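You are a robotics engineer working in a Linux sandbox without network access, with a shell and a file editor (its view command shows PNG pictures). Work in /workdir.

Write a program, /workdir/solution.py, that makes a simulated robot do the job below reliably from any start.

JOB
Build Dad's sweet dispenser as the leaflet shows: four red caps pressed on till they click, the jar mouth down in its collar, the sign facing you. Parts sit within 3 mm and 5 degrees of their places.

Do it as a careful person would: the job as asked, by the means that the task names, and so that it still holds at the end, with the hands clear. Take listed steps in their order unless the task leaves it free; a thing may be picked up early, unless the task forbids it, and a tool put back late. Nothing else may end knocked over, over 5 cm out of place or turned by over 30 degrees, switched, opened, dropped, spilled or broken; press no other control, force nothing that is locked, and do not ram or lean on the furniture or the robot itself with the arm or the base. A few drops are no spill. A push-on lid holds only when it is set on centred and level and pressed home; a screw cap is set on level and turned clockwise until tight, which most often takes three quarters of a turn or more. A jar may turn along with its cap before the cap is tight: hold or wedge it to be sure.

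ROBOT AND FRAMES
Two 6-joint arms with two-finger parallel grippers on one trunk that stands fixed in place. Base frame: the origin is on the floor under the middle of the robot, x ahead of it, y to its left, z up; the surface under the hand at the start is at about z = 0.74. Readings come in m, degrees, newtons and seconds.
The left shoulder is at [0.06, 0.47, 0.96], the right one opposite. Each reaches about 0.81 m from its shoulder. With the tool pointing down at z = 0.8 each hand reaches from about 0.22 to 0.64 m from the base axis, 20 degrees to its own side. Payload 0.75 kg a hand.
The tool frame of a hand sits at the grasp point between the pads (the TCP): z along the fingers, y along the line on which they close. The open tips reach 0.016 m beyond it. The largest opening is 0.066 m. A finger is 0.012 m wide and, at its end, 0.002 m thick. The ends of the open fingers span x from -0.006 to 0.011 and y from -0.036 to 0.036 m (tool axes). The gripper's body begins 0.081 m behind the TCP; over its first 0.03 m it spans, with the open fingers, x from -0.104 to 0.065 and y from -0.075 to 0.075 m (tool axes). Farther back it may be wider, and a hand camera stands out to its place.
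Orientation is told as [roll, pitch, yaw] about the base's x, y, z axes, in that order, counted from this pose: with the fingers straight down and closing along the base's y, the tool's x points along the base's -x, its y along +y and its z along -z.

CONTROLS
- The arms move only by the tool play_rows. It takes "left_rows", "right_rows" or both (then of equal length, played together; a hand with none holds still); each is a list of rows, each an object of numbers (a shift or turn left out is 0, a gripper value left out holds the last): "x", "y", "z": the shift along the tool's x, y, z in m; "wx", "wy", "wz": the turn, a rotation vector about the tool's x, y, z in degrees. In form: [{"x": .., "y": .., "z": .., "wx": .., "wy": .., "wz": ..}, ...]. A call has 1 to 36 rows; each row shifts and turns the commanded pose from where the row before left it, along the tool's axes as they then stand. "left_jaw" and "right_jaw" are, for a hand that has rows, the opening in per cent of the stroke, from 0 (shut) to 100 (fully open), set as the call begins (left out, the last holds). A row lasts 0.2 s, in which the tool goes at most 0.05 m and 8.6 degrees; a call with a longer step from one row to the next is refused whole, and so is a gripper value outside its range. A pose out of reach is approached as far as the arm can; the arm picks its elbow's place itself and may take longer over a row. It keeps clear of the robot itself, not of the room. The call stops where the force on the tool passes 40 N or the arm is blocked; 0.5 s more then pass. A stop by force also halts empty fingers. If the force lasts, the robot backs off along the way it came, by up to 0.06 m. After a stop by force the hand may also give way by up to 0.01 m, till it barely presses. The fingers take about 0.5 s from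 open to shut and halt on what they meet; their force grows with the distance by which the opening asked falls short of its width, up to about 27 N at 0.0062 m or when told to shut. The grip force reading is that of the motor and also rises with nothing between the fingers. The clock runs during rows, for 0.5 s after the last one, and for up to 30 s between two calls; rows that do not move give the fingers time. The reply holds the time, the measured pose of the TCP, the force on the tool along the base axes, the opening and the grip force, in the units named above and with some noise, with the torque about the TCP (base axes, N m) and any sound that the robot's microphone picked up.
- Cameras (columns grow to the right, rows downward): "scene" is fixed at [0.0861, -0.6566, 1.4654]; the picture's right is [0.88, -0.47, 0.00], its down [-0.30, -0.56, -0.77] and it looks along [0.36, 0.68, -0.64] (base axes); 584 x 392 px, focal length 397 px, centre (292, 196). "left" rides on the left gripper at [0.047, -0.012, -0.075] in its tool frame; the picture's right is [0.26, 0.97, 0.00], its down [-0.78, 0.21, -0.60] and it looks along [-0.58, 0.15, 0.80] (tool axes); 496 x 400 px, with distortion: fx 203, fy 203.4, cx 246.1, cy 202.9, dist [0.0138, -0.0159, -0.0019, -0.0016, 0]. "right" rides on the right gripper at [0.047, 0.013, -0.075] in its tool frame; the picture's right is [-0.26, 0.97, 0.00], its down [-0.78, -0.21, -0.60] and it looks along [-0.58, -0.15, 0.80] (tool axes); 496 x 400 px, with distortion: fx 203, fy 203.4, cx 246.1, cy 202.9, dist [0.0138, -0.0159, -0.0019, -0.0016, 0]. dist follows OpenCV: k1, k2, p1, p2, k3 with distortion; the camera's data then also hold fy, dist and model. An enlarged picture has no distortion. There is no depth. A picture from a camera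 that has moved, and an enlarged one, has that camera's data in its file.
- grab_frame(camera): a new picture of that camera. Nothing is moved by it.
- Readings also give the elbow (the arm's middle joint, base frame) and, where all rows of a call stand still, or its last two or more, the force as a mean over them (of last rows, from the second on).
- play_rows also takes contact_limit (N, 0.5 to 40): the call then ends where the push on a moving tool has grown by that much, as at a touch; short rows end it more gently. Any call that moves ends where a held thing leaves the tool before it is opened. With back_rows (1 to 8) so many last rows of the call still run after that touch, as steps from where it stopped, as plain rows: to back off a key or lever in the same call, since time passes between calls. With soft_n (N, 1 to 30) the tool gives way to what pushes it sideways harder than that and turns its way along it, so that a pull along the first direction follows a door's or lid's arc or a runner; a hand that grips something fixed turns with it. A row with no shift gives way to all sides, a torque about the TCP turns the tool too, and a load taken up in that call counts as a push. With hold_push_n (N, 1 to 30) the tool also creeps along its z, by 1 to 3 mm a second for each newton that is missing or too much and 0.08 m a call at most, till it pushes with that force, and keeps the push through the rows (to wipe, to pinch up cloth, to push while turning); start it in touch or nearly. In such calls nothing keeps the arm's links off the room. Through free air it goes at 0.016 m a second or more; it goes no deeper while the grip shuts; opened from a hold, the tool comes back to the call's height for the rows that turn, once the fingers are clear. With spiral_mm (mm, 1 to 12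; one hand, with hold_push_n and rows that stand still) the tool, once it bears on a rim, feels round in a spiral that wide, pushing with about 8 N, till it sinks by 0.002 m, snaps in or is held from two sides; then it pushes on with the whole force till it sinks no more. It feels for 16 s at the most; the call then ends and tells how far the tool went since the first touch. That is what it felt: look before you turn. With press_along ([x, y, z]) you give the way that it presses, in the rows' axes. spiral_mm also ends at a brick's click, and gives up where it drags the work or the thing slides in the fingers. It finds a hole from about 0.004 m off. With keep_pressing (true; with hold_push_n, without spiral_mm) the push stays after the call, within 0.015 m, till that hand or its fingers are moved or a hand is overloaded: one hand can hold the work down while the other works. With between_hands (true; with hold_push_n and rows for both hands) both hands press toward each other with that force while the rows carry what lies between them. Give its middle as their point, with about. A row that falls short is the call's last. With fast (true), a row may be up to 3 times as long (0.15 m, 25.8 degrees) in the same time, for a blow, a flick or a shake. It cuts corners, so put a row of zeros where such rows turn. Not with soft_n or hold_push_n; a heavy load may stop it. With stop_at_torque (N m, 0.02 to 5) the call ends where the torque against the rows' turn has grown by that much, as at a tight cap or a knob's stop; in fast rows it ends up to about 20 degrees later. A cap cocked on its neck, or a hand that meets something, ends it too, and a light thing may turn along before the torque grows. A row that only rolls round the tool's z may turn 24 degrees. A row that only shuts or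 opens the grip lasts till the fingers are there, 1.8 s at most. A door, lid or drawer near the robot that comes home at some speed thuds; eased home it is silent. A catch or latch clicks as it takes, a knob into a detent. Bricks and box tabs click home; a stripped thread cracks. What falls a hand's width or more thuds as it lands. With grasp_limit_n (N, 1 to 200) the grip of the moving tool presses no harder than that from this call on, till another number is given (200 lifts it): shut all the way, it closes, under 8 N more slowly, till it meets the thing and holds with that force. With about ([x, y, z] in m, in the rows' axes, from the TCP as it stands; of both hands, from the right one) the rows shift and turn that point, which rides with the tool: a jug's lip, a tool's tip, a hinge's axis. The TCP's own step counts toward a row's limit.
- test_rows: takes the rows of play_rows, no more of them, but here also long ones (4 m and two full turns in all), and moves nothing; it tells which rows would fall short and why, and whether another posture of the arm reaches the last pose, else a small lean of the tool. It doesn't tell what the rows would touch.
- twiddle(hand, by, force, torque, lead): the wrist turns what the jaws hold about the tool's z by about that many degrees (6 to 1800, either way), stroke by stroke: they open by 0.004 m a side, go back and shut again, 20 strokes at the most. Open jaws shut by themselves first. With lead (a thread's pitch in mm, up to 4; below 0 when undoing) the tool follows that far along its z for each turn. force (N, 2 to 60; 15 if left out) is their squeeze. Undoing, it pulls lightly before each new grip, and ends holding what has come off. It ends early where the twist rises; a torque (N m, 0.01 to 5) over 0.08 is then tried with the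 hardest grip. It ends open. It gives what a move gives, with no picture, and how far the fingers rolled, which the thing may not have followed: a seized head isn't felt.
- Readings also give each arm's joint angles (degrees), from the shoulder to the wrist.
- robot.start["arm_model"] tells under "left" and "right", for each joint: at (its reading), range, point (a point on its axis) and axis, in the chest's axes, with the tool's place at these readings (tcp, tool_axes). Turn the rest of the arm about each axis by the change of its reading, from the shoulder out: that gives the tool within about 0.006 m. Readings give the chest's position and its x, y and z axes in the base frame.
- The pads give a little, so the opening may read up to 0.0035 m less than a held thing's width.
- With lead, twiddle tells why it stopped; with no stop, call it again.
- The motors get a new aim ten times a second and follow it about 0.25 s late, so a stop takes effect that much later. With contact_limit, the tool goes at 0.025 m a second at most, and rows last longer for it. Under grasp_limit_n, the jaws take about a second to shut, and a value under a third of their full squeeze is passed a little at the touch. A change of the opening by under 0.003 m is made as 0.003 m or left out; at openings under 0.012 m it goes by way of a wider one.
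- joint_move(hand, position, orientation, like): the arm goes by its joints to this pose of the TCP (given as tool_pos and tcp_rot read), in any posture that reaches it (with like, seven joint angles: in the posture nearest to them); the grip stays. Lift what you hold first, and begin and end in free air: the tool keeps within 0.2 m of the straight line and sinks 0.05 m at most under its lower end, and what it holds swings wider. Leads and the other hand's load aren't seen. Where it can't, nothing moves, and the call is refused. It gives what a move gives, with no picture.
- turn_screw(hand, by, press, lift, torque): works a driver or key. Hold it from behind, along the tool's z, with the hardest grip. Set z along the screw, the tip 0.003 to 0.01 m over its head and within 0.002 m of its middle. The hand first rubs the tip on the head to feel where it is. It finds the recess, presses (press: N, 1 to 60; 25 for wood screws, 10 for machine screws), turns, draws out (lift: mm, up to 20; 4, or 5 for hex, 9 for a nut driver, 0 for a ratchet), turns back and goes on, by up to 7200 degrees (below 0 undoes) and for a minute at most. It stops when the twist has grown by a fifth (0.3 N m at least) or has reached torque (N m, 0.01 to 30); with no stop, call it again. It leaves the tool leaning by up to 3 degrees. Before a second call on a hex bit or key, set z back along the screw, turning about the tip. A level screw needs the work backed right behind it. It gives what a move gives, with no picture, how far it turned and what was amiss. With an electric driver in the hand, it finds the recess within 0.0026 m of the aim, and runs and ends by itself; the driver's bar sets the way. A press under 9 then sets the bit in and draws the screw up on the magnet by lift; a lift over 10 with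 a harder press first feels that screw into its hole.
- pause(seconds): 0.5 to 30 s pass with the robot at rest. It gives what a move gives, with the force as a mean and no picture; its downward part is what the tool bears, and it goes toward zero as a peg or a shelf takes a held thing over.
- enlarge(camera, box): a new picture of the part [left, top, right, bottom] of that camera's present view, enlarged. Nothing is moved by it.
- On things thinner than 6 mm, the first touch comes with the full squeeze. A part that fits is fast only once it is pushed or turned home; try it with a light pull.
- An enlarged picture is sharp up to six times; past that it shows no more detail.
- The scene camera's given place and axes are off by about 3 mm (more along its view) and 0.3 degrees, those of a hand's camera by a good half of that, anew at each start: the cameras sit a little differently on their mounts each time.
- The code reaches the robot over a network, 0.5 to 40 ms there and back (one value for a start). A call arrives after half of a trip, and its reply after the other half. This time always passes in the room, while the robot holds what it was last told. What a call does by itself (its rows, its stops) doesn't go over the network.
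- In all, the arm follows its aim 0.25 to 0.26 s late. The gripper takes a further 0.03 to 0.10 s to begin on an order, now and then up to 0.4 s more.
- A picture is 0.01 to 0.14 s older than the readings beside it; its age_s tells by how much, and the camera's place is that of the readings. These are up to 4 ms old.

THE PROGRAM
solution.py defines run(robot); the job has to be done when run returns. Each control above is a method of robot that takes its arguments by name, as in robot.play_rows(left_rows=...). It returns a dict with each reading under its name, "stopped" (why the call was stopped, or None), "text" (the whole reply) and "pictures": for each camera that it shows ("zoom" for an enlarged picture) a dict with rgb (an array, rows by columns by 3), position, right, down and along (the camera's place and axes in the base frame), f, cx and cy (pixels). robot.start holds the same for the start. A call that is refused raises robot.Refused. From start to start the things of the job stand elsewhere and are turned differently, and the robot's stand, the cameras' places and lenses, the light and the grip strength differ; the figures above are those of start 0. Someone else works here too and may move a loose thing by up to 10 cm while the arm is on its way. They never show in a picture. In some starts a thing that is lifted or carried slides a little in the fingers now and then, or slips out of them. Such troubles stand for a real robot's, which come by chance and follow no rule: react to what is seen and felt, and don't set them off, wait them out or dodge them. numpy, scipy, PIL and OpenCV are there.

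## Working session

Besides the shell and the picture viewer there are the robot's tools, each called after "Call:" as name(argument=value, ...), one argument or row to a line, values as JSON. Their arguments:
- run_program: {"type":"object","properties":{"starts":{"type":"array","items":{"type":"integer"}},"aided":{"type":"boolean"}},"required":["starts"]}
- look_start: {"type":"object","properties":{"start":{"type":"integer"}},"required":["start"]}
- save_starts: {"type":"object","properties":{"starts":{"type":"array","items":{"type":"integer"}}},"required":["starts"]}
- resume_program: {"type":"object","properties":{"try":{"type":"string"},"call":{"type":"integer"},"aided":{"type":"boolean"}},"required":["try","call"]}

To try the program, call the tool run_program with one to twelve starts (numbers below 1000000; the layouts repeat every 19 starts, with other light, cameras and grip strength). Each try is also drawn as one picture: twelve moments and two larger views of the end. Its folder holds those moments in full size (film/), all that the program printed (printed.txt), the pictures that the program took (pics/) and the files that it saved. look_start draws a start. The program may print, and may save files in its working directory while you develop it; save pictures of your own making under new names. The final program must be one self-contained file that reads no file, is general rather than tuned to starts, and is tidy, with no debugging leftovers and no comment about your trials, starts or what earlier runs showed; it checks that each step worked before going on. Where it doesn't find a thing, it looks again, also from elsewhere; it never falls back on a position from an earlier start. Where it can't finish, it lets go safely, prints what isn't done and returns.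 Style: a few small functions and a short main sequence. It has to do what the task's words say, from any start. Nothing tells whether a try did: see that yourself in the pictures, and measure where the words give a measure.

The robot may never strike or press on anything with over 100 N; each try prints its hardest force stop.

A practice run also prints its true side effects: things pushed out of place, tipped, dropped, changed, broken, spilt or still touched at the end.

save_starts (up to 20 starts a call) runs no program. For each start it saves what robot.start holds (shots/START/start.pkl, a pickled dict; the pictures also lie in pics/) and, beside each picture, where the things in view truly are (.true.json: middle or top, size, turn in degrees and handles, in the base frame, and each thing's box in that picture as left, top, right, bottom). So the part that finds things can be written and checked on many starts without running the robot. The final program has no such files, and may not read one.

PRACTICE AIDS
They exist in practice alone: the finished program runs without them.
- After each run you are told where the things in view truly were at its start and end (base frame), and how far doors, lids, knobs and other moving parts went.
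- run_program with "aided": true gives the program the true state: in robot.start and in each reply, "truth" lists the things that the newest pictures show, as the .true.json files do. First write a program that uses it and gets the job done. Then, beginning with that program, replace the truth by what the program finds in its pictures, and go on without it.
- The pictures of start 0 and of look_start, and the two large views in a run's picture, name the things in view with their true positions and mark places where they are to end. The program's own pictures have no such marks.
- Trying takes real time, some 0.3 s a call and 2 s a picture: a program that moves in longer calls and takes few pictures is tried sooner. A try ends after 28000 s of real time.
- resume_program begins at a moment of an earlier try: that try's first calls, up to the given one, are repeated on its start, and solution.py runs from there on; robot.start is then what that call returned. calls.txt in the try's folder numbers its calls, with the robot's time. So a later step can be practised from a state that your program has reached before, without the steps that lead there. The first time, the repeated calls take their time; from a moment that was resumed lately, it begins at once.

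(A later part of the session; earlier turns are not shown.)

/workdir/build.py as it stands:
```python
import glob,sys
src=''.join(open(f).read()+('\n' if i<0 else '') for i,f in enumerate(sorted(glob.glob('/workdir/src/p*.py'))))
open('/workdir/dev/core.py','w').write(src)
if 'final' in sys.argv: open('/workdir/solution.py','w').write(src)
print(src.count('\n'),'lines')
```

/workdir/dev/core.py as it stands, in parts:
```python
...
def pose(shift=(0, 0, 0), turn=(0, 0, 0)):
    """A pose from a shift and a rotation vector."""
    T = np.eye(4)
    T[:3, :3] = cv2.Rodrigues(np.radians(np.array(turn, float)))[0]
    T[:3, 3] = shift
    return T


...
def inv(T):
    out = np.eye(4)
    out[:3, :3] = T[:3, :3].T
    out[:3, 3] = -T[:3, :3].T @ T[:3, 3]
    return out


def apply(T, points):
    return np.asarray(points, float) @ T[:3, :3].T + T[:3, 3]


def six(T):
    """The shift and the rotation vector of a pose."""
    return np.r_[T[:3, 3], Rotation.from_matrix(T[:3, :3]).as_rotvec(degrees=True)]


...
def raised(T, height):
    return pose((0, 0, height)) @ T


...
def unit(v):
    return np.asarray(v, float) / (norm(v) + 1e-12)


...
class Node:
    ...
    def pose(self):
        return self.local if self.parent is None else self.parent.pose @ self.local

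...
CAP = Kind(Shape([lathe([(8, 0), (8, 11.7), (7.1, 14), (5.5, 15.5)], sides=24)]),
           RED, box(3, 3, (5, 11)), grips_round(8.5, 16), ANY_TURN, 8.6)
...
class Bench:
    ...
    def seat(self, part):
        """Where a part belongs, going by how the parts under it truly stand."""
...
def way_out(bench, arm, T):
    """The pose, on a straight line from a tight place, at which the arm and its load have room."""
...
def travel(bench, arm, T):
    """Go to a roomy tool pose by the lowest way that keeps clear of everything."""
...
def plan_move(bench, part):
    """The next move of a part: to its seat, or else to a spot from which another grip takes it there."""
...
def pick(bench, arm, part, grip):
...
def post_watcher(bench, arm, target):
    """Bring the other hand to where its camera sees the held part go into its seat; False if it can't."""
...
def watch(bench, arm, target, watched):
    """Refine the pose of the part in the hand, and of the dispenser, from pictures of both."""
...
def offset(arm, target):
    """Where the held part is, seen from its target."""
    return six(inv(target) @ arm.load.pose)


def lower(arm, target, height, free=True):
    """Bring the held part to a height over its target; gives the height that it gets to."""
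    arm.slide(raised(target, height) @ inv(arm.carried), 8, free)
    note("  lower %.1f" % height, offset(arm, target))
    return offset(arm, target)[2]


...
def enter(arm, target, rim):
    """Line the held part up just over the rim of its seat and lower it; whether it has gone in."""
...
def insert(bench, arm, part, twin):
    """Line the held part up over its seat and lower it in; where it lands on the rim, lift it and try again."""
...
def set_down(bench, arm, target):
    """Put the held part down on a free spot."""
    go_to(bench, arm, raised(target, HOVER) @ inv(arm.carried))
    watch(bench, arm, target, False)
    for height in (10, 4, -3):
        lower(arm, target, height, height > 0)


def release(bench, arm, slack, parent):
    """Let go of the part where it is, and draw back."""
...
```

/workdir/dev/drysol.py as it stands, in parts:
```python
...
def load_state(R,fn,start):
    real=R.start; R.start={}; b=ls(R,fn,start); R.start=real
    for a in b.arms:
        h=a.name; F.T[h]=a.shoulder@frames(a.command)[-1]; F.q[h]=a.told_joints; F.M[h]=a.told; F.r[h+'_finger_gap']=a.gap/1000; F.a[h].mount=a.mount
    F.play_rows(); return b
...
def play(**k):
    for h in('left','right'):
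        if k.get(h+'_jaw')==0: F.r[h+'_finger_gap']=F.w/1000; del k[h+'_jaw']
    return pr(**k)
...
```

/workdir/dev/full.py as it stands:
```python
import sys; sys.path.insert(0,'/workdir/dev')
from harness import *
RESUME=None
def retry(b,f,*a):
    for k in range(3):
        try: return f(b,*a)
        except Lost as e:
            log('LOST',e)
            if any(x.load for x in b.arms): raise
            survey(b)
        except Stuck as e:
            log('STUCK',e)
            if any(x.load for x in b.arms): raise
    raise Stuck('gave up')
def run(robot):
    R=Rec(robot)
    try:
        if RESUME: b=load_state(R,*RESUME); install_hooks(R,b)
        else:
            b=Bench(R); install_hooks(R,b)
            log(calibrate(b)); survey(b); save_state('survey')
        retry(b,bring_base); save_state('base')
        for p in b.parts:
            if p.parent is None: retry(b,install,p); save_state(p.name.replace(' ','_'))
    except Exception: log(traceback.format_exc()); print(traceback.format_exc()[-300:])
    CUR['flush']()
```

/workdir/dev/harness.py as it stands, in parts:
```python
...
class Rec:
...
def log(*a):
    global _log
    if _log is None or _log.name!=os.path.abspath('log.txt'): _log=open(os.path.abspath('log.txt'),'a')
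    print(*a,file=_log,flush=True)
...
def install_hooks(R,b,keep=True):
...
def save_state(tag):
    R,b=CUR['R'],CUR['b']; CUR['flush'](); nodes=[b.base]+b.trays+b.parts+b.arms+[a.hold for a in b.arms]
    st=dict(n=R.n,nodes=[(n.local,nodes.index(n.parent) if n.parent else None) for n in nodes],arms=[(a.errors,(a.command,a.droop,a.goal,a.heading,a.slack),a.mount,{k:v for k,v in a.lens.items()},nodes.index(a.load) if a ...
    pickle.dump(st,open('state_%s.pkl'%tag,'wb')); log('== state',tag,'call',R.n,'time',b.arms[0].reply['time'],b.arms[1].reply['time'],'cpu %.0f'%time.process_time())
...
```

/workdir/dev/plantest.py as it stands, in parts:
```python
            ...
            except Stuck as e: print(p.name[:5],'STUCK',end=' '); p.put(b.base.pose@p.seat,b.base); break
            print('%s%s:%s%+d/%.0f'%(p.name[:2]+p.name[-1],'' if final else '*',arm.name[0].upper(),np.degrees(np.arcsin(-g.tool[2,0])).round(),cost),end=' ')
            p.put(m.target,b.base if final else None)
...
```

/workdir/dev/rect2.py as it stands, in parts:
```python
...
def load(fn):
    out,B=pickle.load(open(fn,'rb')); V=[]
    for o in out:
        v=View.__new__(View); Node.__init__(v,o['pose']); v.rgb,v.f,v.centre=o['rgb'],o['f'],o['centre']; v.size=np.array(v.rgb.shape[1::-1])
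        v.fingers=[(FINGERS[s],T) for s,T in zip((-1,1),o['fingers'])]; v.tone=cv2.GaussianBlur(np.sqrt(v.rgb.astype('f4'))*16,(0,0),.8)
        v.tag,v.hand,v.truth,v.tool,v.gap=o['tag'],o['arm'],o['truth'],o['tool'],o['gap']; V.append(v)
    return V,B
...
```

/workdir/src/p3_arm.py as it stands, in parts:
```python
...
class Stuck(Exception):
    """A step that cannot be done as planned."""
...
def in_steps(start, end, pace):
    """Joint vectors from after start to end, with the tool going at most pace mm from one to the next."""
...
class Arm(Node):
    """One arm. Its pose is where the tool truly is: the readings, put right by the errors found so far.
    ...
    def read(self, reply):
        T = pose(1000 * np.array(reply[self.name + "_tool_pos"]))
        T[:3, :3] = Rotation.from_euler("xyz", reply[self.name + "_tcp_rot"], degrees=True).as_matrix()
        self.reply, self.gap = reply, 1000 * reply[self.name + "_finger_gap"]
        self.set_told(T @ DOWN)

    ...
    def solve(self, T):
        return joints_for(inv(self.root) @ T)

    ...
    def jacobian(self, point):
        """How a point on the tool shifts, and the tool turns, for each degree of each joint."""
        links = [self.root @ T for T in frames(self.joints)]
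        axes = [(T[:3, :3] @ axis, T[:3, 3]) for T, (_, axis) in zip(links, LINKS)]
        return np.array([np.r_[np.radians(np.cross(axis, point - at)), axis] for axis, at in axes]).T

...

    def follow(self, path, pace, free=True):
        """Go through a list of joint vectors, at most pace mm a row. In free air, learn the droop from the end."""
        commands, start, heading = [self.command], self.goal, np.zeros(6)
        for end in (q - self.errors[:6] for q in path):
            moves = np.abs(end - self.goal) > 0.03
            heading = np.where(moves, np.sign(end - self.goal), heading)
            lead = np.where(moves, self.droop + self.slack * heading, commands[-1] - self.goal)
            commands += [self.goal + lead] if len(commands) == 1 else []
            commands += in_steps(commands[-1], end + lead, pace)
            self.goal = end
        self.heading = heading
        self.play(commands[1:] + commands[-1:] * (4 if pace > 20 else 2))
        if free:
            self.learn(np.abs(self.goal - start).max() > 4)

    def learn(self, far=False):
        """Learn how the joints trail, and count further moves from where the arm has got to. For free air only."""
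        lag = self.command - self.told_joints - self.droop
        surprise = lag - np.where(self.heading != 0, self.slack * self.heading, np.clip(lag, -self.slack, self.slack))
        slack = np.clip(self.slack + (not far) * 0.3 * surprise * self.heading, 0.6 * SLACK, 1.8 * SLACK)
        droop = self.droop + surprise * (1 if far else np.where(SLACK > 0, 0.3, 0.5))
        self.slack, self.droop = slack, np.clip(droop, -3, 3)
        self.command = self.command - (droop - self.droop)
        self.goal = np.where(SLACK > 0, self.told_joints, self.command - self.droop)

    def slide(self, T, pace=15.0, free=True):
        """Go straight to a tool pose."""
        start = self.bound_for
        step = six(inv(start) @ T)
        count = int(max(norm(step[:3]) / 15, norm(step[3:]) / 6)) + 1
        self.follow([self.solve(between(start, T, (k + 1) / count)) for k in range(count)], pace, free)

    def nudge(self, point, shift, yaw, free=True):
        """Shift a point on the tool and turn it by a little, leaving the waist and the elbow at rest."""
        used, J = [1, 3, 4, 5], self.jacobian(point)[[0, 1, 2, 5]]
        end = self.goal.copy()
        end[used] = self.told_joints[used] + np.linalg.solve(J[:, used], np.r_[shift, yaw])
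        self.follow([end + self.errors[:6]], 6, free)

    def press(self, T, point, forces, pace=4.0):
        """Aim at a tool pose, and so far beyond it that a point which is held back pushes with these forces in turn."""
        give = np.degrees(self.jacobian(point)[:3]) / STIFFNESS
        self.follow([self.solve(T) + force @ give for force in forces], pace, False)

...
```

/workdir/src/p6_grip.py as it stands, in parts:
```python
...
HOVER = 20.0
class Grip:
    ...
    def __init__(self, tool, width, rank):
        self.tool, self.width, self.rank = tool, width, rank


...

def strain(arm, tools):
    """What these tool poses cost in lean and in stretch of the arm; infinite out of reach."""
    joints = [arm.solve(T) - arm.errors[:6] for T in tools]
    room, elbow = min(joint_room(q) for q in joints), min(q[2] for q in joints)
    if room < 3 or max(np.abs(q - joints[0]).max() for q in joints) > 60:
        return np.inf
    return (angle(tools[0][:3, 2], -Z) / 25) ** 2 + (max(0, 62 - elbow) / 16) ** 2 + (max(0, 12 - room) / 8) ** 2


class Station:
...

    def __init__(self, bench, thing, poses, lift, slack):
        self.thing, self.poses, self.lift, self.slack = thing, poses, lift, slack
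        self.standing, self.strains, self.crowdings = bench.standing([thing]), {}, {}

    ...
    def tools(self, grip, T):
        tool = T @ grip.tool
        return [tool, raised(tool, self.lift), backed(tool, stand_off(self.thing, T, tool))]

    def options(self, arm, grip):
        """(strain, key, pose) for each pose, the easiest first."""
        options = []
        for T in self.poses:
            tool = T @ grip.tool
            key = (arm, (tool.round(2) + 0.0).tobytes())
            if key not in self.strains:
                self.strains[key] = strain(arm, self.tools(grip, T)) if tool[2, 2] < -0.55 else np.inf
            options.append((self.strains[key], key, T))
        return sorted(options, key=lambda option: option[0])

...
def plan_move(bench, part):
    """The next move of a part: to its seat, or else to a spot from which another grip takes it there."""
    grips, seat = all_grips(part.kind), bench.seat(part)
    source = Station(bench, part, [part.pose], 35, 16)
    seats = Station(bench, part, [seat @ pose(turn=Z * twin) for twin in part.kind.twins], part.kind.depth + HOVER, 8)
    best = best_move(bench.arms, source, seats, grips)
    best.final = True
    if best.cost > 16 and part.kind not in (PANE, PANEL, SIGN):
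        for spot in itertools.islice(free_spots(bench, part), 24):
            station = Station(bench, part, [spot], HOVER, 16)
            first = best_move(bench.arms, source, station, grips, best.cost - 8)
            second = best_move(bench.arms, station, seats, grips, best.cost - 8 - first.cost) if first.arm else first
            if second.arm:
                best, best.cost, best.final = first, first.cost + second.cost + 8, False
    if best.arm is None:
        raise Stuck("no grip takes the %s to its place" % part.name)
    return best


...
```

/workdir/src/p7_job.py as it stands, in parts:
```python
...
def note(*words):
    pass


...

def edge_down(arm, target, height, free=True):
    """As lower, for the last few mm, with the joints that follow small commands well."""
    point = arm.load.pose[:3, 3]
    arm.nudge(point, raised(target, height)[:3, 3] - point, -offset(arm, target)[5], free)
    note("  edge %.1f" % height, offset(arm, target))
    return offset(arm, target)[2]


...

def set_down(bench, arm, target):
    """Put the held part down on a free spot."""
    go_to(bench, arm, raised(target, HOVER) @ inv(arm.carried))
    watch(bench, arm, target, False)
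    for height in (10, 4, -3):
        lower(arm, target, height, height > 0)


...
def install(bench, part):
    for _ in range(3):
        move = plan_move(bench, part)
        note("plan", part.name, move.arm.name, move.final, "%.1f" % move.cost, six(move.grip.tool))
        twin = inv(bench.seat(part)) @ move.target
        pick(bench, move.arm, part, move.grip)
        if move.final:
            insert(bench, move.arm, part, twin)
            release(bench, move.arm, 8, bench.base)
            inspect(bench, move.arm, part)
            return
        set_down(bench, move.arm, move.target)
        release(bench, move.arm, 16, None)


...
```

```bash
cd /workdir
python3 - <<'E'
s=open('/workdir/src/p6_grip.py').read()
s=s.replace("def strain(arm, tools):","def strain(arm, tools, easy=62):").replace("-Z) / 25) ** 2 + (max(0, 62 - elbow) / 16) ** 2","-Z) / 30) ** 2 + (max(0, easy - elbow) / 14) ** 2")
s=s.replace("def __init__(self, bench, thing, poses, lift, slack):\n        self.thing, self.poses, self.lift, self.slack = thing, poses, lift, slack","def __init__(self, bench, thing, poses, lift, slack, easy=62):\n        self.thing, self.poses, self.lift, self.slack, self.easy = thing, poses, lift, slack, easy")
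s=s.replace("strain(arm, self.tools(grip, T)) if","strain(arm, self.tools(grip, T), self.easy) if")
s=s.replace("part.kind.depth + HOVER, 8)","part.kind.depth + HOVER, 8, 85)")
s=s.replace("best.cost > 16 and","best.cost > 12 and").replace("best.cost - 8","best.cost - 4").replace("second.cost + 8","second.cost + 4")
open('/workdir/src/p6_grip.py','w').write(s)
s=open('/workdir/dev/plantest.py').read()
s=s.replace("'%s%s:%s%+d/%.0f'","'%s%s:%s%+d/%.0f/e%.0f'").replace(".round(),cost),end",".round(),cost,arm.solve(m.target@g.tool)[2]),end")
open('/workdir/dev/plantest.py','w').write(s)
E
python3 build.py; (python3 dev/plantest.py 0 1 2 3 4 5 6 7 8 > /tmp/a.txt &  python3 dev/plantest.py 9 10 11 12 13 14 15 16 17 18 > /tmp/b.txt; wait); cat /tmp/a.txt /tmp/b.txt
```

```text
1513 lines
0 [388.  15.] che:L-20/3/e66 rid*:L+0/7/e74 rid:R-30/3/e75 led:L+20/1/e76 drm:L-20/4/e68 ace:R+30/4/e76 bal:R+30/10/e58 toe:R-30/6/e76 ca1*:R+0/11/e89 ca1:L-20/5/e65 ca2*:R+0/7/e88 ca2:L-20/3/e85 ca3:R-30/7/e65 ca4:R-20/3/e78 jar:R-40/5/e74 dih:L-30/3/e85 sin:R-20/1/e99 25s
1 [392.  15.] che:L-20/3/e65 rid*:L+0/7/e73 rid:R-30/3/e74 led:L+20/2/e75 drm:L-20/4/e67 ace:R+30/4/e75 bal:R+30/11/e56 toe:R-30/6/e75 ca1*:R+20/11/e70 ca1:L-30/4/e71 ca2*:R+0/7/e89 ca2:L-20/3/e84 ca3:R-30/7/e63 ca4:R-20/3/e77 jar:R-40/5/e72 dih:L-30/3/e92 sin:R-20/1/e99 24s
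2 [346.   5.] che:L-20/2/e71 rid:L+20/8/e58 led:L-20/1/e82 drm:L-20/3/e74 ace:R-20/2/e79 bal:R+30/5/e73 toe:R-20/4/e76 ca1:R+20/8/e60 ca2:R-20/10/e53 ca3:R-20/4/e73 ca4:R-10/2/e77 jar:R-30/3/e77 dih:L-30/3/e95 sin:R-10/1/e102 4s
3 [392. -53.] che:L+40/10/e50 rid*:L-10/5/e71 rid:R-10/1/e79 led:L-30/6/e60 drm*:L+10/11/e74 drm:R+0/7/e60 ace:R-20/1/e84 bal:R+30/4/e75 toe:R-20/4/e80 ca1:R+20/6/e67 ca2:R-10/8/e53 ca3:R-20/4/e73 ? jar:R-30/3/e79 dih:L-30/4/e78 sin:R-10/1/e107 5s
4 [293.  -3.] che:L-20/1/e77 rid:L-20/4/e64 led:L-10/1/e81 drm:L-10/2/e74 ace:R-10/1/e82 bal:R-20/2/e78 toe:R-10/3/e74 ca1:R+20/5/e73 ca2:R-10/5/e61 ca3:R-10/2/e78 ca4:R-10/1/e88 jar:R-20/2/e78 dih:L-30/3/e87 sin:R-10/1/e111 4s
5 [ 392. -103.] che*:L-20/6/e62 che:R-10/0/e83 rid*:L-20/5/e67 rid:R+10/0/e89 led*:L-20/6/e59 led:R-20/1/e82 drm*:L+10/6/e56 drm:R+0/2/e75 ace:R-10/0/e89 bal:R-20/2/e79 toe:R-10/2/e81 ca1:R+10/4/e67 ca2:R-10/3/e69 ca3:R+0/2/e72 ca4:R+0/1/e81 jar:R-20/1/e80 dih:L-40/5/e77 sin:R-10/1/e116 7s
6 [342.  43.] che:L-10/1/e77 rid:L-20/2/e73 led:L+10/0/e85 drm:L-10/1/e78 ace:R+30/4/e77 bal:R+30/8/e62 toe:R+20/8/e62 ca1*:R+0/7/e89 ca1:L-10/2/e77 ca2*:R-10/7/e99 ca2:L+0/1/e77 ca3:R-30/6/e70 ca4:R-20/3/e79 jar:R-40/4/e77 dih:L-30/3/e89 sin:R-10/1/e94 23s
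7 [292. -53.] che:L+30/5/e62 rid*:L+0/4/e71 rid:R+0/0/e91 led:L-20/2/e71 drm:L-20/4/e68 ace:R+10/0/e94 bal:R-10/1/e84 toe:R+0/1/e78 ca1:R+10/2/e75 ca2:R-10/2/e77 ca3:R+0/1/e83 ca4:R+0/0/e88 jar:R-10/1/e80 dih:L-30/3/e80 sin:R-10/1/e121 4s
8 [342.  43.] che:L-10/1/e77 rid:L-20/2/e73 led:L+10/0/e85 drm:L-10/1/e78 ace:R+30/4/e77 bal:R+30/8/e62 toe:R+20/8/e62 ca1*:R+0/7/e89 ca1:L-10/2/e77 ca2*:R+0/6/e89 ca2:L+0/1/e77 ca3:R-30/6/e70 ? jar:R-40/4/e77 dih:L-30/3/e89 sin:R-10/1/e94 21s
9 [342. -53.] che:L+40/7/e59 rid*:L+0/4/e72 rid:R-10/0/e89 led:L-20/4/e63 drm:L-20/8/e57 ace:R-10/0/e87 bal:R-20/2/e80 toe:R-10/2/e80 ca1:R+20/4/e78 ca2:R-10/3/e67 ca3:R-10/2/e80 ca4:R+0/1/e79 jar:R-20/1/e81 dih:L-30/3/e76 sin:R-10/1/e115 4s
10 [445.  -7.] che:L+40/7/e58 rid*:L-10/7/e70 rid:R-30/3/e71 led:L-30/4/e66 drum STUCK ace:R+30/7/e67 back  STUCK toe:R-30/7/e71 ca1*:R+20/17/e75 ca1:L-40/10/e55 ca2*:R+0/10/e81 ca2:L-30/5/e78 ca3:R-40/12/e55 ca4:R-20/4/e72 jar:R-50/7/e71 dih:L-30/3/e78 sin:R-30/5/e101 21s
11 [343.  -4.] che:L-20/2/e68 rid:L+20/9/e53 led:L-20/1/e79 drm:L-20/3/e73 ace:R-20/2/e81 bal:R+30/4/e75 toe:R-20/4/e75 ca1:R+20/7/e63 ca2:R-20/9/e57 ca3:R-20/4/e74 ca4:R-10/2/e79 jar:R-30/3/e78 dih:L-30/3/e91 sin:R-10/1/e104 4s
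12 [336.  15.] che:L-20/1/e76 rid:L-20/4/e64 led:L+10/1/e79 drm:L-20/2/e80 ace:R-20/2/e77 bal:R+30/5/e71 toe:R-20/4/e74 ca1:R+20/8/e58 ca2:R-20/11/e51 ca3:R-20/4/e71 ca4:R-10/2/e76 jar:R-30/3/e75 dih:L-30/3/e96 sin:R-10/1/e101 4s
13 [392.  15.] che:L-20/3/e65 rid*:L+0/7/e73 rid:R-30/3/e74 led:L+20/2/e75 drm:L-20/4/e67 ace:R+30/4/e75 bal:R+30/11/e56 toe:R-20/7/e62 ca1*:R+20/11/e70 ca1:L-30/4/e71 ca2*:R+0/7/e89 ca2:L-20/3/e84 ca3:R-30/7/e63 ? jar:R-40/5/e72 dih:L-30/3/e92 sin:R-20/1/e98 24s
14 [294.  -6.] che:L-20/1/e75 rid:L-20/4/e62 led:L-10/1/e80 drm:L-20/2/e82 ace:R-10/1/e82 bal:R-20/2/e78 toe:R-10/3/e74 ca1:R+20/5/e74 ca2:R-10/5/e61 ca3:R-10/2/e78 ca4:R+0/1/e75 jar:R-20/2/e78 dih:L-30/3/e86 sin:R-10/1/e111 4s
15 [396.  15.] che:L+30/3/e71 rid*:L+0/7/e73 rid:R-30/3/e73 led:L+20/2/e74 drm:L-20/5/e65 ace:R+30/4/e74 bal:R+30/10/e56 toe:R-20/9/e60 ca1*:R+0/12/e87 ca1:L-30/6/e68 ca2*:R+0/7/e87 ca2:L-20/3/e82 ca3:R-30/7/e64 ca4:R-20/3/e76 jar:R-40/5/e73 dih:L-30/3/e93 sin:R-20/1/e98 25s
16 [342.  15.] che:L-20/1/e75 rid:L-20/5/e63 led:L+20/1/e84 drm:L-20/2/e79 ace:R-20/2/e76 bal:R+30/5/e70 toe:R+20/6/e71 ca1:R+20/9/e57 ca2:R-20/12/e50 ca3:R-20/4/e70 ca4:R-10/2/e75 jar:R-30/3/e74 dih:L-30/3/e89 sin:R-10/1/e101 4s
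17 [388. -49.] che:L+40/9/e53 rid*:L-10/5/e73 rid:R-10/1/e79 led:L-30/5/e63 drm*:L+10/11/e76 drm:R+0/7/e60 ace:R-20/1/e84 bal:R+30/4/e76 toe:R-20/4/e81 ca1:R+20/6/e67 ca2:R+20/8/e59 ca3:R-20/4/e74 ca4:R-10/2/e82 jar:R-30/3/e79 dih:L-30/3/e74 sin:R-10/1/e107 5s
18 [392.  -3.] che:L+30/4/e65 rid*:L+0/6/e73 rid:R-20/2/e73 led:L-20/2/e71 drm:L-20/6/e61 ace:R-20/4/e71 bal:R+30/8/e62 toe:R-30/6/e79 ca1:R+20/12/e49 ca2*:R+0/8/e89 ca2:L-20/3/e80 ca3:R-30/6/e68 ca4:R-20/3/e81 jar:R-40/4/e77 dih:L-30/3/e87 sin:R-10/1/e97 14s
```

```bash
cd /workdir && cat > dev/exp.py <<'E'
from harness import *
def tilted(target,toe,tilt,back,height):
    s=np.sign(toe); return target@pose(toe-s*back+Z*height)@pose(turn=(-s[1]*tilt[1],s[0]*tilt[0],0))@pose(-toe)
def to_hover(b,part):
    while True:
        move=plan_move(b,part); arm=move.arm; twin=inv(b.seat(part))@move.target; pick(b,arm,part,move.grip)
        if move.final: break
        set_down(b,arm,move.target); release(b,arm,16,None)
    travel(b,arm,way_out(b,arm,raised(b.seat(part)@twin,part.kind.depth+HOVER)@inv(arm.carried)))
    watched=post_watcher(b,arm,b.seat(part)@twin); watch(b,arm,b.seat(part)@twin,watched); log('hover',arm.name,arm.told_joints,watched,six(twin))
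    return arm,twin
def wiggle(arm,target,h0,h1,at,ar,n=32,grow=0):
    P=arm.load.pose[:3,3]; J=arm.jacobian(P); rad=unit((P-arm.shoulder[:3,3])*[1,1,0]); tan=np.cross(Z,rad)
    W=np.linalg.inv(J[[0,1,5]][:,3:]); q0,q1=[arm.solve(raised(target,h)@inv(arm.carried))-arm.errors[:6] for h in(h0,h1)]
    lead=arm.droop+arm.slack*np.sign(q1-q0)*[0,1,1,0,0,0]; lead[0]=arm.command[0]-q0[0]; cmds=[]
    for k in range(n):
        s=(k+1)/n; d=tan*(at+grow*s)*np.sin(k*np.pi/3+.5)+rad*ar*np.sin(k*2*np.pi/16)
        cmds.append(q0+(q1-q0)*s+lead+np.r_[0,0,0,W@np.r_[d[:2],0]])
    cmds=in_steps(arm.command,cmds[0],15)+cmds[1:]+[q1+lead]*2
    arm.goal=q1; arm.play(cmds)
E
cat > solution.py <<'E'
import sys; sys.path.insert(0,'/workdir/dev')
from exp import *
def run(robot):
    R=Rec(robot)
    try:
        b=load_state(R,'/workdir/runs/024_start1/state_chute.pkl',1); install_hooks(R,b); part=b.parts[1]; rim=12
        arm,twin=to_hover(b,part); save_state('hover'); watched=True
        for k in range(24):
            mode='ABC'[k%3]
            toe=np.array([-8.9,41.9*(1,-1)[k%2],0]); tilt=(7,5); back=np.array([1.5,2,0])
            where=lambda:np.r_[apply(inv(b.seat(part))@part.pose,toe)-toe,six(inv(b.seat(part))@part.pose)[3:]]
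            tool=lambda bk,h,t=tilt:tilted(b.seat(part),toe,t,bk,h)@inv(arm.carried)
            log('--- trial',k,mode)
            if mode=='B':
                arm.slide(tool(back*[-2,1,0],rim+14),8); watch(b,arm,b.seat(part),watched)
                arm.slide(tool(back,rim+7),8); log(' a',where())
                arm.slide(tool(back,rim+3),8); log(' b',where())
                arm.slide(tool(back,rim-4),6,False); log(' c',where())
                way=b.seat(part)[:3,:3]@np.sign(toe); P=apply(part.pose,toe)
                for f in(.4,.8,1.2):
                    arm.goal=arm.told_joints
                    arm.press(tool(0*back,where()[2]-6),P,[way*f]); log(' F',where())
                    if where()[2]<2.5: break
                ok=where()[2]<rim-8
            else:
                arm.slide(tool(back*[-2,0,0],rim+14,(0,0)),8); watch(b,arm,b.seat(part),watched); T=b.seat(part)
                lower(arm,T,rim+8)
                if mode=='A': ok=enter(arm,T,rim)
                else:
                    lower(arm,T,rim+4); wiggle(arm,T,rim+3,rim-5,1.5,1.2,30,4); log(' W',offset(arm,T)); ok=offset(arm,T)[2]<rim-2
            log('RESULT',mode,ok)
            if ok:
                arm.slide(tool(0*back,2,(0,0)),6,False); arm.slide(tool(0*back,-4,(0,0)),6,False); log(' HOME',where())
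            arm.slide(tool(0*back,rim+12,(0,0)),8,False)
            arm.slide(tool(back*[-2,0,0],rim+20,(0,0)),8)
    except Exception: log(traceback.format_exc()); print(traceback.format_exc()[-300:])
    CUR['flush']()
E
python3 dev/drysol.py | tail -12
```

```text
 b [ 1.5 -2.  15.  -5.  -7.   0. ]
 c [ 1.5 -2.   8.  -5.  -7.   0. ]
 F [-3.7  5.6  1.2 -4.6 -6.6 -0.2]
RESULT B True
 HOME [-0. -0. -4. -0.  0.  0.]
--- trial 23 C
#403  watch [9. 9. 9.] [0. 0. 0. 0. 0. 0.] [0. 0. 0. 0. 0. 0.]
#404   lower 20.0 [-0.   0.2 20.  -0.   0.   0. ]
#405   lower 16.0 [-0.   0.1 16.   0.  -0.   0. ]
 W [ 0.1  0.1  7.   0.  -0.1 -0.2]
RESULT C True
 HOME [-0.  0. -4.  0.  0. -0.]
```

Call:
resume_program(
  try="runs/024_start1",
  call=119,
)

```text
start 1: the program ran to its end; ended at 692 s after 290 calls; force stops 0; side effects: cd cheek1 is still touched; picture: runs/026_start1/film.png
truly, at the start (base frame, m): oak dispenser base middle [0.553, 0.0, 0.759], turned -90.0 degrees; sweet chute middle [0.545, 0.225, 0.765], turned -90.0 degrees; grooved side board middle [0.545, 0.34, 0.816], turned -90.0 degrees; grooved side board middle [0.545, 0.41, 0.816], turned -90.0 degrees; dosing drum middle [0.399, 0.257, 0.773], turned -90.0 degrees; dispenser panel middle [0.58, -0.27, 0.78], turned -90.0 degrees; acrylic pane middle [0.58, -0.362, 0.78], turned -90.0 degrees; collared top plate middle [0.402, -0.218, 0.759], turned 30.0 degrees; upturned glass jar middle [0.419, -0.362, 0.793], turned -16.0 degrees; sweet dish middle [0.383, 0.409, 0.755], turned -122.0 degrees; chalkboard sign middle [0.58, -0.178, 0.773], turned -90.0 degrees; dowel cap middle [0.51, -0.162, 0.754], turned -90.0 degrees; dowel cap middle [0.483, -0.322, 0.754], turned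 -179.0 degrees; dowel cap middle [0.51, -0.222, 0.754], turned -90.0 degrees; dowel cap middle [0.51, -0.282, 0.754], turned -90.0 degrees; fittings tray middle [0.475, -0.27, 0.751], turned -90.0 degrees
truly, at the end (base frame, m): oak dispenser base middle [0.396, 0.015, 0.759], turned -90.0 degrees; sweet chute middle [0.421, 0.016, 0.789], turned -90.0 degrees; grooved side board middle [0.545, 0.34, 0.816], turned -90.0 degrees; grooved side board middle [0.42, -0.023, 0.854], turned 90.0 degrees; dosing drum middle [0.399, 0.258, 0.773], turned -90.0 degrees; dispenser panel middle [0.58, -0.27, 0.78], turned -90.0 degrees; acrylic pane middle [0.58, -0.362, 0.78], turned -90.0 degrees; collared top plate middle [0.402, -0.218, 0.759], turned 30.0 degrees; upturned glass jar middle [0.419, -0.362, 0.793], turned -16.0 degrees; sweet dish middle [0.383, 0.409, 0.755], turned -122.0 degrees; chalkboard sign middle [0.58, -0.178, 0.773], turned -90.0 degrees; dowel cap middle [0.51, -0.162, 0.754], turned -90.0 degrees; dowel cap middle [0.483, -0.322, 0.754], turned -179.0 degrees; dowel cap middle [0.51, -0.222, 0.754], turned -90.0 degrees; fittings tray middle [0.475, -0.27, 0.751], turned -90.0 degrees; sweet dispenser leaflet middle [0.784, 0.034, 0.873], turned -98.0 degrees
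```

```bash
cd /workdir/runs/026_start1 && grep -v " find " log.txt | cut -c1-120 | grep -v "^#.*watch" | head -200
```

```text
#126 grasp right side board [-0.4 -0.8 -0.3  0.1  0.  -0.1]
#127  gap 17.3 17.8 [-0.7  0.4 -0.3]
#133   lower 10.0 [-0.7  0.2 10.8 -0.1  0.5 -0.2]
#134   lower 4.0 [-1.4 -0.2  4.4  0.1  0.2 -0.1]
#135   lower -3.0 [-1.9 -2.4  2.2 -0.4  0.3  0. ]
#145 grasp right side board [ 0.7  0.4 -0.2 -0.1 -0.3 -0.1]
#146  gap 17.5 17.8 [-0.1 -0.2 -0.2]
hover left [-66.6  49.2  52.8  40.7  67.7 100.5] True [0. 0. 0. 0. 0. 0.]
== state hover call 151 time 320.0 325.0 cpu 3
--- trial 0 A
#155   lower 20.0 [-1.7  2.7 18.7 -0.1  0.2 -0.3]
#156   edge 17.0 [-0.2  1.6 16.2 -0.4 -0.2 -0.1]
#157   edge 14.5 [-0.4 -0.2 14.8 -0.8 -0.   0.1]
#158   edge 7.5 [-1.  -1.5 13.2 -1.1 -0.1 -0.1]
RESULT A False
--- trial 1 B
 a [ 1.5  2.6 20.4  5.1 -6.8  0.1]
 b [ 1.6  1.1 14.2  4.8 -7.  -0.3]
 c [ 2.1  3.2  5.6  5.1 -7.4 -0.1]
 F [ 0.9  0.5  6.1  4.6 -7.3  0.2]
 F [ 0.9  0.1  6.3  4.5 -7.3  0.2]
 F [ 1.  -1.5  7.   4.2 -7.4  0.2]
RESULT B False
--- trial 2 C
#175   lower 20.0 [ 0.8  1.  19.9  0.2 -0.  -0.1]
#176   lower 16.0 [-2.1 -1.  15.9 -0.2  0.2  0.1]
 W [ 1.2 -1.4  7.1  0.1  0.   0.2]
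RESULT C True
 HOME [ 0.8 -1.8  0.8 -0.2 -0.1  0.1]
--- trial 3 A
#185   lower 20.0 [-0.4  0.1 20.1  0.1  0.2 -0.2]
#186   edge 17.0 [ 0.6  0.3 16.5  0.2  0.   0.1]
#187   edge 14.5 [ 1.1  0.7 13.4  0.3 -0.3  0.1]
#188   edge 13.0 [ 1.1  0.5 12.9  0.2 -0.3  0. ]
#189   edge 12.5 [-0.2  0.1 12.8  0.1 -0.1 -0.1]
#190   edge 7.5 [-0.1 -1.5 12.3 -0.3 -0.1 -0.1]
RESULT A False
--- trial 4 B
 a [ 0.1 -2.9 21.6 -5.3 -6.5 -0.1]
 b [-0.1 -3.6 18.2 -5.5 -6.5  0.1]
 c [ 1.8 -3.3  9.4 -5.3 -6.9  0.3]
 F [ 1.4 -1.8  5.4 -5.2 -7.1  0.3]
 F [ 1.3 -2.8  4.9 -5.6 -7.1  0.6]
 F [ 1.3 -3.   4.8 -5.7 -7.   0.6]
RESULT B False
--- trial 5 C
#207   lower 20.0 [-0.6 -0.1 19.9 -0.4  0.1 -0. ]
#208   lower 16.0 [ 0.3 -0.2 16.4 -0.2 -0.1 -0.1]
 W [ 2.5 -1.4  4.5  0.5  0.2  0.5]
RESULT C True
 HOME [ 2.1 -2.1  1.1 -0.1  0.   0.5]
--- trial 6 A
#217   lower 20.0 [-0.4  1.4 19.   0.4  0.3  0.4]
#218   edge 17.0 [ 1.   0.6 17.   0.1 -0.2  0.3]
#219   edge 14.5 [ 2.   1.2 13.3  0.3 -0.5  0.2]
#220   edge 12.9 [ 0.5 -1.2 13.5 -0.2 -0.2 -0. ]
#221   edge 13.1 [-0.5 -0.1 12.7  0.1 -0.  -0.1]
#222   edge 7.5 [ 0.7 -1.9 11.6 -0.1 -0.1 -0.1]
RESULT A False
--- trial 7 B
 a [ 2.1  2.4 17.7  5.3 -7.1  0. ]
 b [ 3.6  4.3 10.4  5.6 -7.6  0.2]
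 c [ 1.5  2.6  7.9  5.1 -7.1 -0.2]
 F [-0.7 -4.2 10.7  4.5 -6.5  0.6]
 F [-0.9 -4.2 11.   4.4 -6.9  0.1]
 F [-0.9 -4.3 11.1  4.3 -6.9 -0. ]
RESULT B False
--- trial 8 C
#239   lower 20.0 [ 2.1  2.  17.1  0.7 -0.3 -0. ]
#240   lower 16.0 [-5.6 -2.7 22.6 -0.7  1.  -0.1]
 W [ 2.4  0.4  4.6  0.  -0.4  0. ]
RESULT C True
 HOME [ 1.6 -1.6  0.8 -0.7 -0.4 -0. ]
--- trial 9 A
#249   lower 20.0 [ 2.   1.4 18.1  0.2 -0.2  0.1]
#250   edge 17.0 [ 1.1  0.6 14.4 -0.  -0.   0.1]
#251   edge 14.5 [ 1.   0.6 14.3 -0.  -0.   0.1]
#252   edge 13.9 [ 0.9  1.1 13.   0.1 -0.1  0.1]
#253   edge 12.6 [-0.7 -0.8 14.3 -0.4  0.2 -0.2]
#254   edge 13.9 [-0.7 -0.7 14.4 -0.4  0.1 -0.1]
#255   edge 7.5 [-0.7 -0.8 13.  -0.4  0.3 -0. ]
RESULT A False
--- trial 10 B
 a [ 2.8 -1.7 18.4 -4.9 -7.1  0.1]
 b [ 2.8 -2.6 14.8 -5.1 -7.2  0.4]
 c [ 1.7 -2.   7.2 -5.2 -7.2 -0. ]
 F [ 1.1 -2.9  5.3 -5.4 -7.2  0.2]
 F [ 0.8 -4.5  4.2 -5.4 -7.   0.4]
 F [ 0.7 -5.3  3.8 -5.6 -6.7  0.8]
RESULT B True
 HOME [ 0.1 -3.4  1.1 -0.6  0.1  0.2]
--- trial 11 C
#274   lower 20.0 [-2.7  0.6 20.5  0.3  0.3  0.1]
#275   lower 16.0 [ 0.2 -0.  15.1 -0.1  0.2 -0.2]
 W [ 2.8 -1.4  4.3  0.3 -0.1  0.1]
RESULT C True
 HOME [ 1.7 -2.8  1.8 -0.5 -0.1  0. ]
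--- trial 12 A
#284   lower 20.0 [ 0.3  1.3 18.3  0.2  0.2  0.2]
#285   edge 17.0 [ 0.2  0.2 16.3 -0.1 -0.  -0. ]
#286   edge 14.5 [ 0.6  0.1 12.9 -0.2 -0.1 -0. ]
#287   edge 7.5 [ 0.9 -1.1  8.6 -0.4 -0.3 -0.1]
RESULT A True
 HOME [-0.1 -2.1  1.4 -0.1  0.2 -0.2]
--- trial 13 B
 a [ 2.2  0.8 20.5  4.9 -6.9  0.2]
 b [ 2.1  2.2 14.7  5.1 -7.2  0.1]
 c [ 1.3  2.4 10.1  5.  -7.  -0. ]
 F [ 0.2 -2.8 11.7  4.4 -6.7  0.3]
 F [-0.9 -3.9 12.5  4.2 -6.9  0.1]
 F [-0.9 -3.9 12.5  4.2 -6.9  0.1]
RESULT B False
--- trial 14 C
#306   lower 20.0 [ 1.2  0.2 19.5  0.3 -0.1  0.3]
#307   lower 16.0 [ 0.2  0.9 15.6 -0.1 -0.1  0.2]
 W [ 2.7 -0.6  3.7  0.1 -0.3 -0.2]
RESULT C True
 HOME [ 1.8 -2.6  0.5 -0.6 -0.1 -0.2]
--- trial 15 A
#316   lower 20.0 [ 2.4  1.4 17.2  0.1 -0.4  0.2]
#317   edge 17.0 [ 1.1  1.7 14.2  0.2 -0.1  0. ]
#318   edge 14.5 [ 1.9  0.8 13.1 -0.1 -0.4 -0.1]
#319   edge 12.7 [-1.7  0.5 13.2 -0.2  0.4 -0.3]
#320   edge 12.8 [-1.  -0.7 13.6 -0.6  0.4 -0.1]
#321   edge 13.2 [-0.2 -1.  13.6 -0.7  0.3  0. ]
#322   edge 7.5 [-0.1 -2.  12.9 -0.9  0.4  0.3]
RESULT A False
--- trial 16 B
 a [ 3.  -2.2 17.  -5.  -7.4  0.1]
 b [ 2.6 -2.  14.8 -5.  -7.3  0. ]
 c [ 2.4 -2.2  6.8 -5.2 -7.4 -0.2]
 F [ 1.4 -3.8  5.1 -5.6 -7.1  0.2]
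 F [ 1.3 -4.5  4.7 -5.7 -7.1  0.5]
 F [ 1.4 -4.8  4.5 -5.9 -7.1  0.5]
RESULT B False
--- trial 17 C
#339   lower 20.0 [ 3.5  2.5 14.3  0.2 -0.4  0.2]
#340   lower 16.0 [-0.3  1.5 15.2  0.3 -0.2  0. ]
 W [ 2.4 -2.4  4.5  0.4  0.2  0.4]
RESULT C True
 HOME [ 1.8 -2.9  1.1 -0.5  0.   0.3]
--- trial 18 A
#349   lower 20.0 [ 2.   0.5 18.1  0.2 -0.   0.2]
#350   edge 17.0 [ 0.5  0.6 17.2  0.3  0.3 -0. ]
#351   edge 14.5 [ 0.7  0.3 15.   0.3  0.3  0.1]
#352   edge 7.5 [ 1.8 -2.5  8.5 -0.1  0.1  0. ]
RESULT A True
 HOME [ 0.8 -2.8  0.9 -0.3 -0.2  0. ]
--- trial 19 B
 a [ 1.   2.8 20.1  5.3 -6.7  0.2]
 b [ 2.9  1.4 15.   5.  -6.9  0.7]
 c [ 1.8  0.6  8.   4.7 -7.  -0.1]
 F [ 0.7 -2.3  7.8  4.5 -7.3 -0.2]
 F [-0.1 -3.7  8.2  4.2 -7.2 -0.1]
 F [ 0.3 -4.5  7.3  3.8 -7.1 -0.1]
RESULT B False
--- trial 20 C
#371   lower 20.0 [ 2.8  0.9 18.4  0.4 -0.5  0.2]
#372   lower 16.0 [-1.5 -1.  18.8 -0.1  0.4  0.1]
 W [ 2.9 -0.1  4.6  0.  -0.2 -0.1]
RESULT C True
 HOME [ 2.3 -2.8  0.6 -0.7 -0.1 -0.1]
--- trial 21 A
#381   lower 20.0 [-1.4 -0.2 22.2 -0.1  0.5 -0.2]
#382   edge 17.0 [-1.8  0.  18.8  0.   1.   0.3]
#383   edge 14.5 [-0.2  0.4 15.3  0.2  0.3  0.2]
#384   edge 7.5 [ 1.1 -2.   8.1  0.1 -0.   0.2]
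RESULT A True
 HOME [ 2.6 -2.4  1.1 -0.4 -0.3  0.2]
--- trial 22 B
 a [ 3.5 -1.1 19.5 -4.9 -7.2  0.1]
 b [ 1.8 -4.2 17.6 -5.2 -6.9 -0.1]
 c [ 1.9 -1.9  7.7 -5.  -7.2  0.3]
 F [ 1.5 -2.6  5.5 -5.2 -7.   0.5]
 F [ 1.1 -3.3  5.  -5.4 -6.9  0.5]
 F [ 1.4 -3.8  4.7 -5.5 -6.9  0.5]
RESULT B False
--- trial 23 C
#403   lower 20.0 [ 2.9  3.5 17.5  0.  -0.8 -0.2]
#404   lower 16.0 [ 1.1 -0.3 15.2  0.1 -0.   0.2]
 W [ 2.7 -0.3  4.   0.5 -0.2  0.2]
RESULT C True
 HOME [ 1.7 -2.5  1.  -0.1 -0.1  0. ]
```

```bash
cd /workdir
python3 - <<'E'
s=open('/workdir/src/p3_arm.py').read()
a=s.index("    def follow("); b=s.index("    def learn(")
s=s[:a]+'''    def commands_for(self, path, pace):
        """Commands that take the arm through a list of joint vectors, at most pace mm a row."""
        commands, self.heading = [self.command], np.zeros(6)
        for end in (q - self.errors[:6] for q in path):
            moves = np.abs(end - self.goal) > 0.03
            self.heading = np.where(moves, np.sign(end - self.goal), self.heading)
            lead = np.where(moves, self.droop + self.slack * self.heading, commands[-1] - self.goal)
            commands += [self.goal + lead] if len(commands) == 1 else []
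            commands += in_steps(commands[-1], end + lead, pace)
            self.goal = end
        return commands[1:]

    def follow(self, path, pace, free=True):
        """Go through a list of joint vectors and come to rest. In free air, learn from where the arm ends."""
        far, commands = np.abs(path[-1] - self.joints).max() > 4, self.commands_for(path, pace)
        self.play(commands + commands[-1:] * (4 if pace > 20 else 2))
        if free:
            self.learn(far)

'''+s[b:]
a=s.index("    def nudge("); b=s.index("    def press(")
s=s[:a]+'''    def feel(self, T, point, wide, rows=30):
        """Creep to a tool pose while the wrist sweeps a point to and fro: fast and ever wider across the arm,
        where it is soft, and slowly along it. A part that rests on a rim is rubbed into its hole this way."""
        along = unit((point - self.shoulder[:3, 3])[:2])
        wrist = np.linalg.inv(self.jacobian(point)[[0, 1, 5], 3:])[:, :2]
        commands, k = self.commands_for([self.solve(T)], 15), np.arange(rows)
        sweeps = (np.outer(np.linspace(1.5, wide, rows) * np.sin(k * np.pi / 3 + 0.5), along[::-1] * [-1, 1])
                  + np.outer((0.6 + wide / 9) * np.sin(k * np.pi / 8), along))
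        path = np.linspace(commands[0], commands[-1], rows) + np.c_[np.zeros((rows, 3)), sweeps @ wrist.T]
        self.play(list(path) + commands[-1:] * 3)

'''+s[b:]
open('/workdir/src/p3_arm.py','w').write(s)
s=open('/workdir/src/p7_job.py').read()
a=s.index("def edge_down("); b=s.index("def set_down(")
s=s[:a]+'''def rub_down(arm, target, height, wide, rows=30):
    """As lower, but feeling for the way."""
    arm.feel(raised(target, height) @ inv(arm.carried), arm.load.pose[:3, 3], wide, rows)
    note("  rub %.1f" % height, offset(arm, target))
    return offset(arm, target)[2]


def push_home(arm, target):
    """Lower a part that has entered its seat to the bottom; whether it gets there."""
    height = offset(arm, target)[2]
    for beyond, wide in ((4, 2), (7, 5), (11, 8)):
        while True:
            before, height = height, rub_down(arm, target, max(height - 16, 0) - beyond, wide, 12)
            if height < 2.2 or before - height < 2:
                break
        if height < 2.2:
            return True
    return False


def insert(bench, arm, part, twin):
    """Line the held part up over its seat and rub it in; where it stays on the rim, lift it and try again."""
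    rim, watched = part.kind.depth, False
    travel(bench, arm, way_out(bench, arm, raised(bench.seat(part) @ twin, rim + HOVER) @ inv(arm.carried)))
    watch(bench, arm, bench.seat(part) @ twin, watched)
    for attempt in range(8):
        lower(arm, bench.seat(part) @ twin, rim + 11, attempt == 0)
        if attempt == 2:
            watched = post_watcher(bench, arm, bench.seat(part) @ twin)
        watch(bench, arm, bench.seat(part) @ twin, watched)
        target = bench.seat(part) @ twin
        for height in (rim + 7, rim + 4):
            lower(arm, target, height)
        if rub_down(arm, target, rim - 5, 5.5 + attempt / 2) < rim - 2 and push_home(arm, target):
            return
    raise Stuck("the %s does not go in" % part.name)


def press_cap(bench, arm, cap):
    """Push the held cap down until it clicks."""
    for force in (8, 14, 20, 28):
        arm.goal = arm.told_joints
        arm.press(arm.pose, cap.pose[:3, 3], [-force * Z])
        note("  press", force, offset(arm, bench.seat(cap)), arm.reply["text"][-80:])
        if "click" in arm.reply["text"]:
            return


'''+s[b:]
s=s.replace("""            insert(bench, move.arm, part, twin)
""","""            insert(bench, move.arm, part, twin)
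            if part.kind is CAP:
                press_cap(bench, move.arm, part)
""")
open('/workdir/src/p7_job.py','w').write(s)
E
python3 build.py; sed 's#^RESUME=None#RESUME=("/workdir/runs/024_start1/state_chute.pkl",1)#' dev/full.py > solution.py; python3 dev/drysol.py | tail -12
```

```text
1523 lines
#472 plan sign right True 1.7 [   6.6    0.    46.3   -0.  -160.    -0. ]
#479 grasp sign [ 0. -0. -0.  0. -0.  0.]
#480  gap 4.0 4 [-0. -0. -0.]
#483  watch [9. 9. 9. 9. 9. 9. 9. 9. 9. 9. 9. 9. 9. 9. 9.] [0. 0. 0. 0. 0. 0.] [0. 0. 0. 0. 0. 0.]
#484   lower 20.0 [ 0.  -0.2 20.  -0.   0.   0. ]
#485  watch [9. 9. 9. 9. 9. 9. 9. 9. 9. 9. 9. 9. 9. 9. 9.] [0. 0. 0. 0. 0. 0.] [0. 0. 0. 0. 0. 0.]
#486   lower 16.0 [ 0.  -0.1 16.  -0.  -0.   0. ]
#487   lower 13.0 [ 0.  -0.1 13.  -0.  -0.   0. ]
#488   rub 4.0 [ 0. -0.  4. -0. -0.  0.]
#489   rub -4.0 [-0.  0. -4. -0.  0.  0.]
#494 inspect sign [9. 9. 9. 9. 9. 9. 9. 9. 9. 9. 9. 9. 9. 9. 9.] [-0.  0. -4. -0. -0.  0.]
== state sign call 494 time 0.0 0.0 cpu 31
```

Call:
resume_program(
  try="runs/024_start1",
  call=119,
)

```text
start 1: the program ran to its end; ended at 592 s after 155 calls; force stops 0; side effects: none; picture: runs/027_start1/film.png
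truly, at the start (base frame, m): oak dispenser base middle [0.553, 0.0, 0.759], turned -90.0 degrees; sweet chute middle [0.545, 0.225, 0.765], turned -90.0 degrees; grooved side board middle [0.545, 0.34, 0.816], turned -90.0 degrees; grooved side board middle [0.545, 0.41, 0.816], turned -90.0 degrees; dosing drum middle [0.399, 0.257, 0.773], turned -90.0 degrees; dispenser panel middle [0.58, -0.27, 0.78], turned -90.0 degrees; acrylic pane middle [0.58, -0.362, 0.78], turned -90.0 degrees; collared top plate middle [0.402, -0.218, 0.759], turned 30.0 degrees; upturned glass jar middle [0.419, -0.362, 0.793], turned -16.0 degrees; sweet dish middle [0.383, 0.409, 0.755], turned -122.0 degrees; chalkboard sign middle [0.58, -0.178, 0.773], turned -90.0 degrees; dowel cap middle [0.51, -0.162, 0.754], turned -90.0 degrees; dowel cap middle [0.483, -0.322, 0.754], turned -179.0 degrees; dowel cap middle [0.51, -0.222, 0.754], turned -90.0 degrees; dowel cap middle [0.51, -0.282, 0.754], turned -90.0 degrees; fittings tray middle [0.475, -0.27, 0.751], turned -90.0 degrees
truly, at the end (base frame, m): oak dispenser base middle [0.396, 0.015, 0.759], turned -90.0 degrees; sweet chute middle [0.421, 0.015, 0.789], turned -90.0 degrees; grooved side board middle [0.421, 0.049, 0.824], turned -90.0 degrees; grooved side board middle [0.421, -0.019, 0.824], turned 90.0 degrees; dosing drum middle [0.42, 0.008, 0.844], turned -90.0 degrees; collared top plate middle [0.421, 0.015, 0.883], turned -90.0 degrees; upturned glass jar middle [0.419, -0.362, 0.793], turned -16.0 degrees; sweet dish middle [0.383, 0.409, 0.755], turned -122.0 degrees; chalkboard sign middle [0.58, -0.178, 0.773], turned -90.0 degrees; dowel cap middle [0.51, -0.162, 0.754], turned -90.0 degrees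; dowel cap middle [0.483, -0.322, 0.754], turned -179.0 degrees; dowel cap middle [0.51, -0.222, 0.754], turned -90.0 degrees; dowel cap middle [0.51, -0.282, 0.754], turned -90.0 degrees; fittings tray middle [0.475, -0.27, 0.751], turned -90.0 degrees; sweet dispenser leaflet middle [0.784, 0.034, 0.873], turned -98.0 degrees; woodwork tray middle [0.474, 0.31, 0.759], turned -90.0 degrees
Traceback (most recent call last):
  File "solution.py", line 24, in run
    if p.parent is None: retry(b,install,p); save_state(p.name.replace(' ','_'))
                         ~~~~~^^^^^^^^^^^^^
  File "solution.py", line 14, in retry
    raise Stuck('gave up')
core.Stuck: gave up
```

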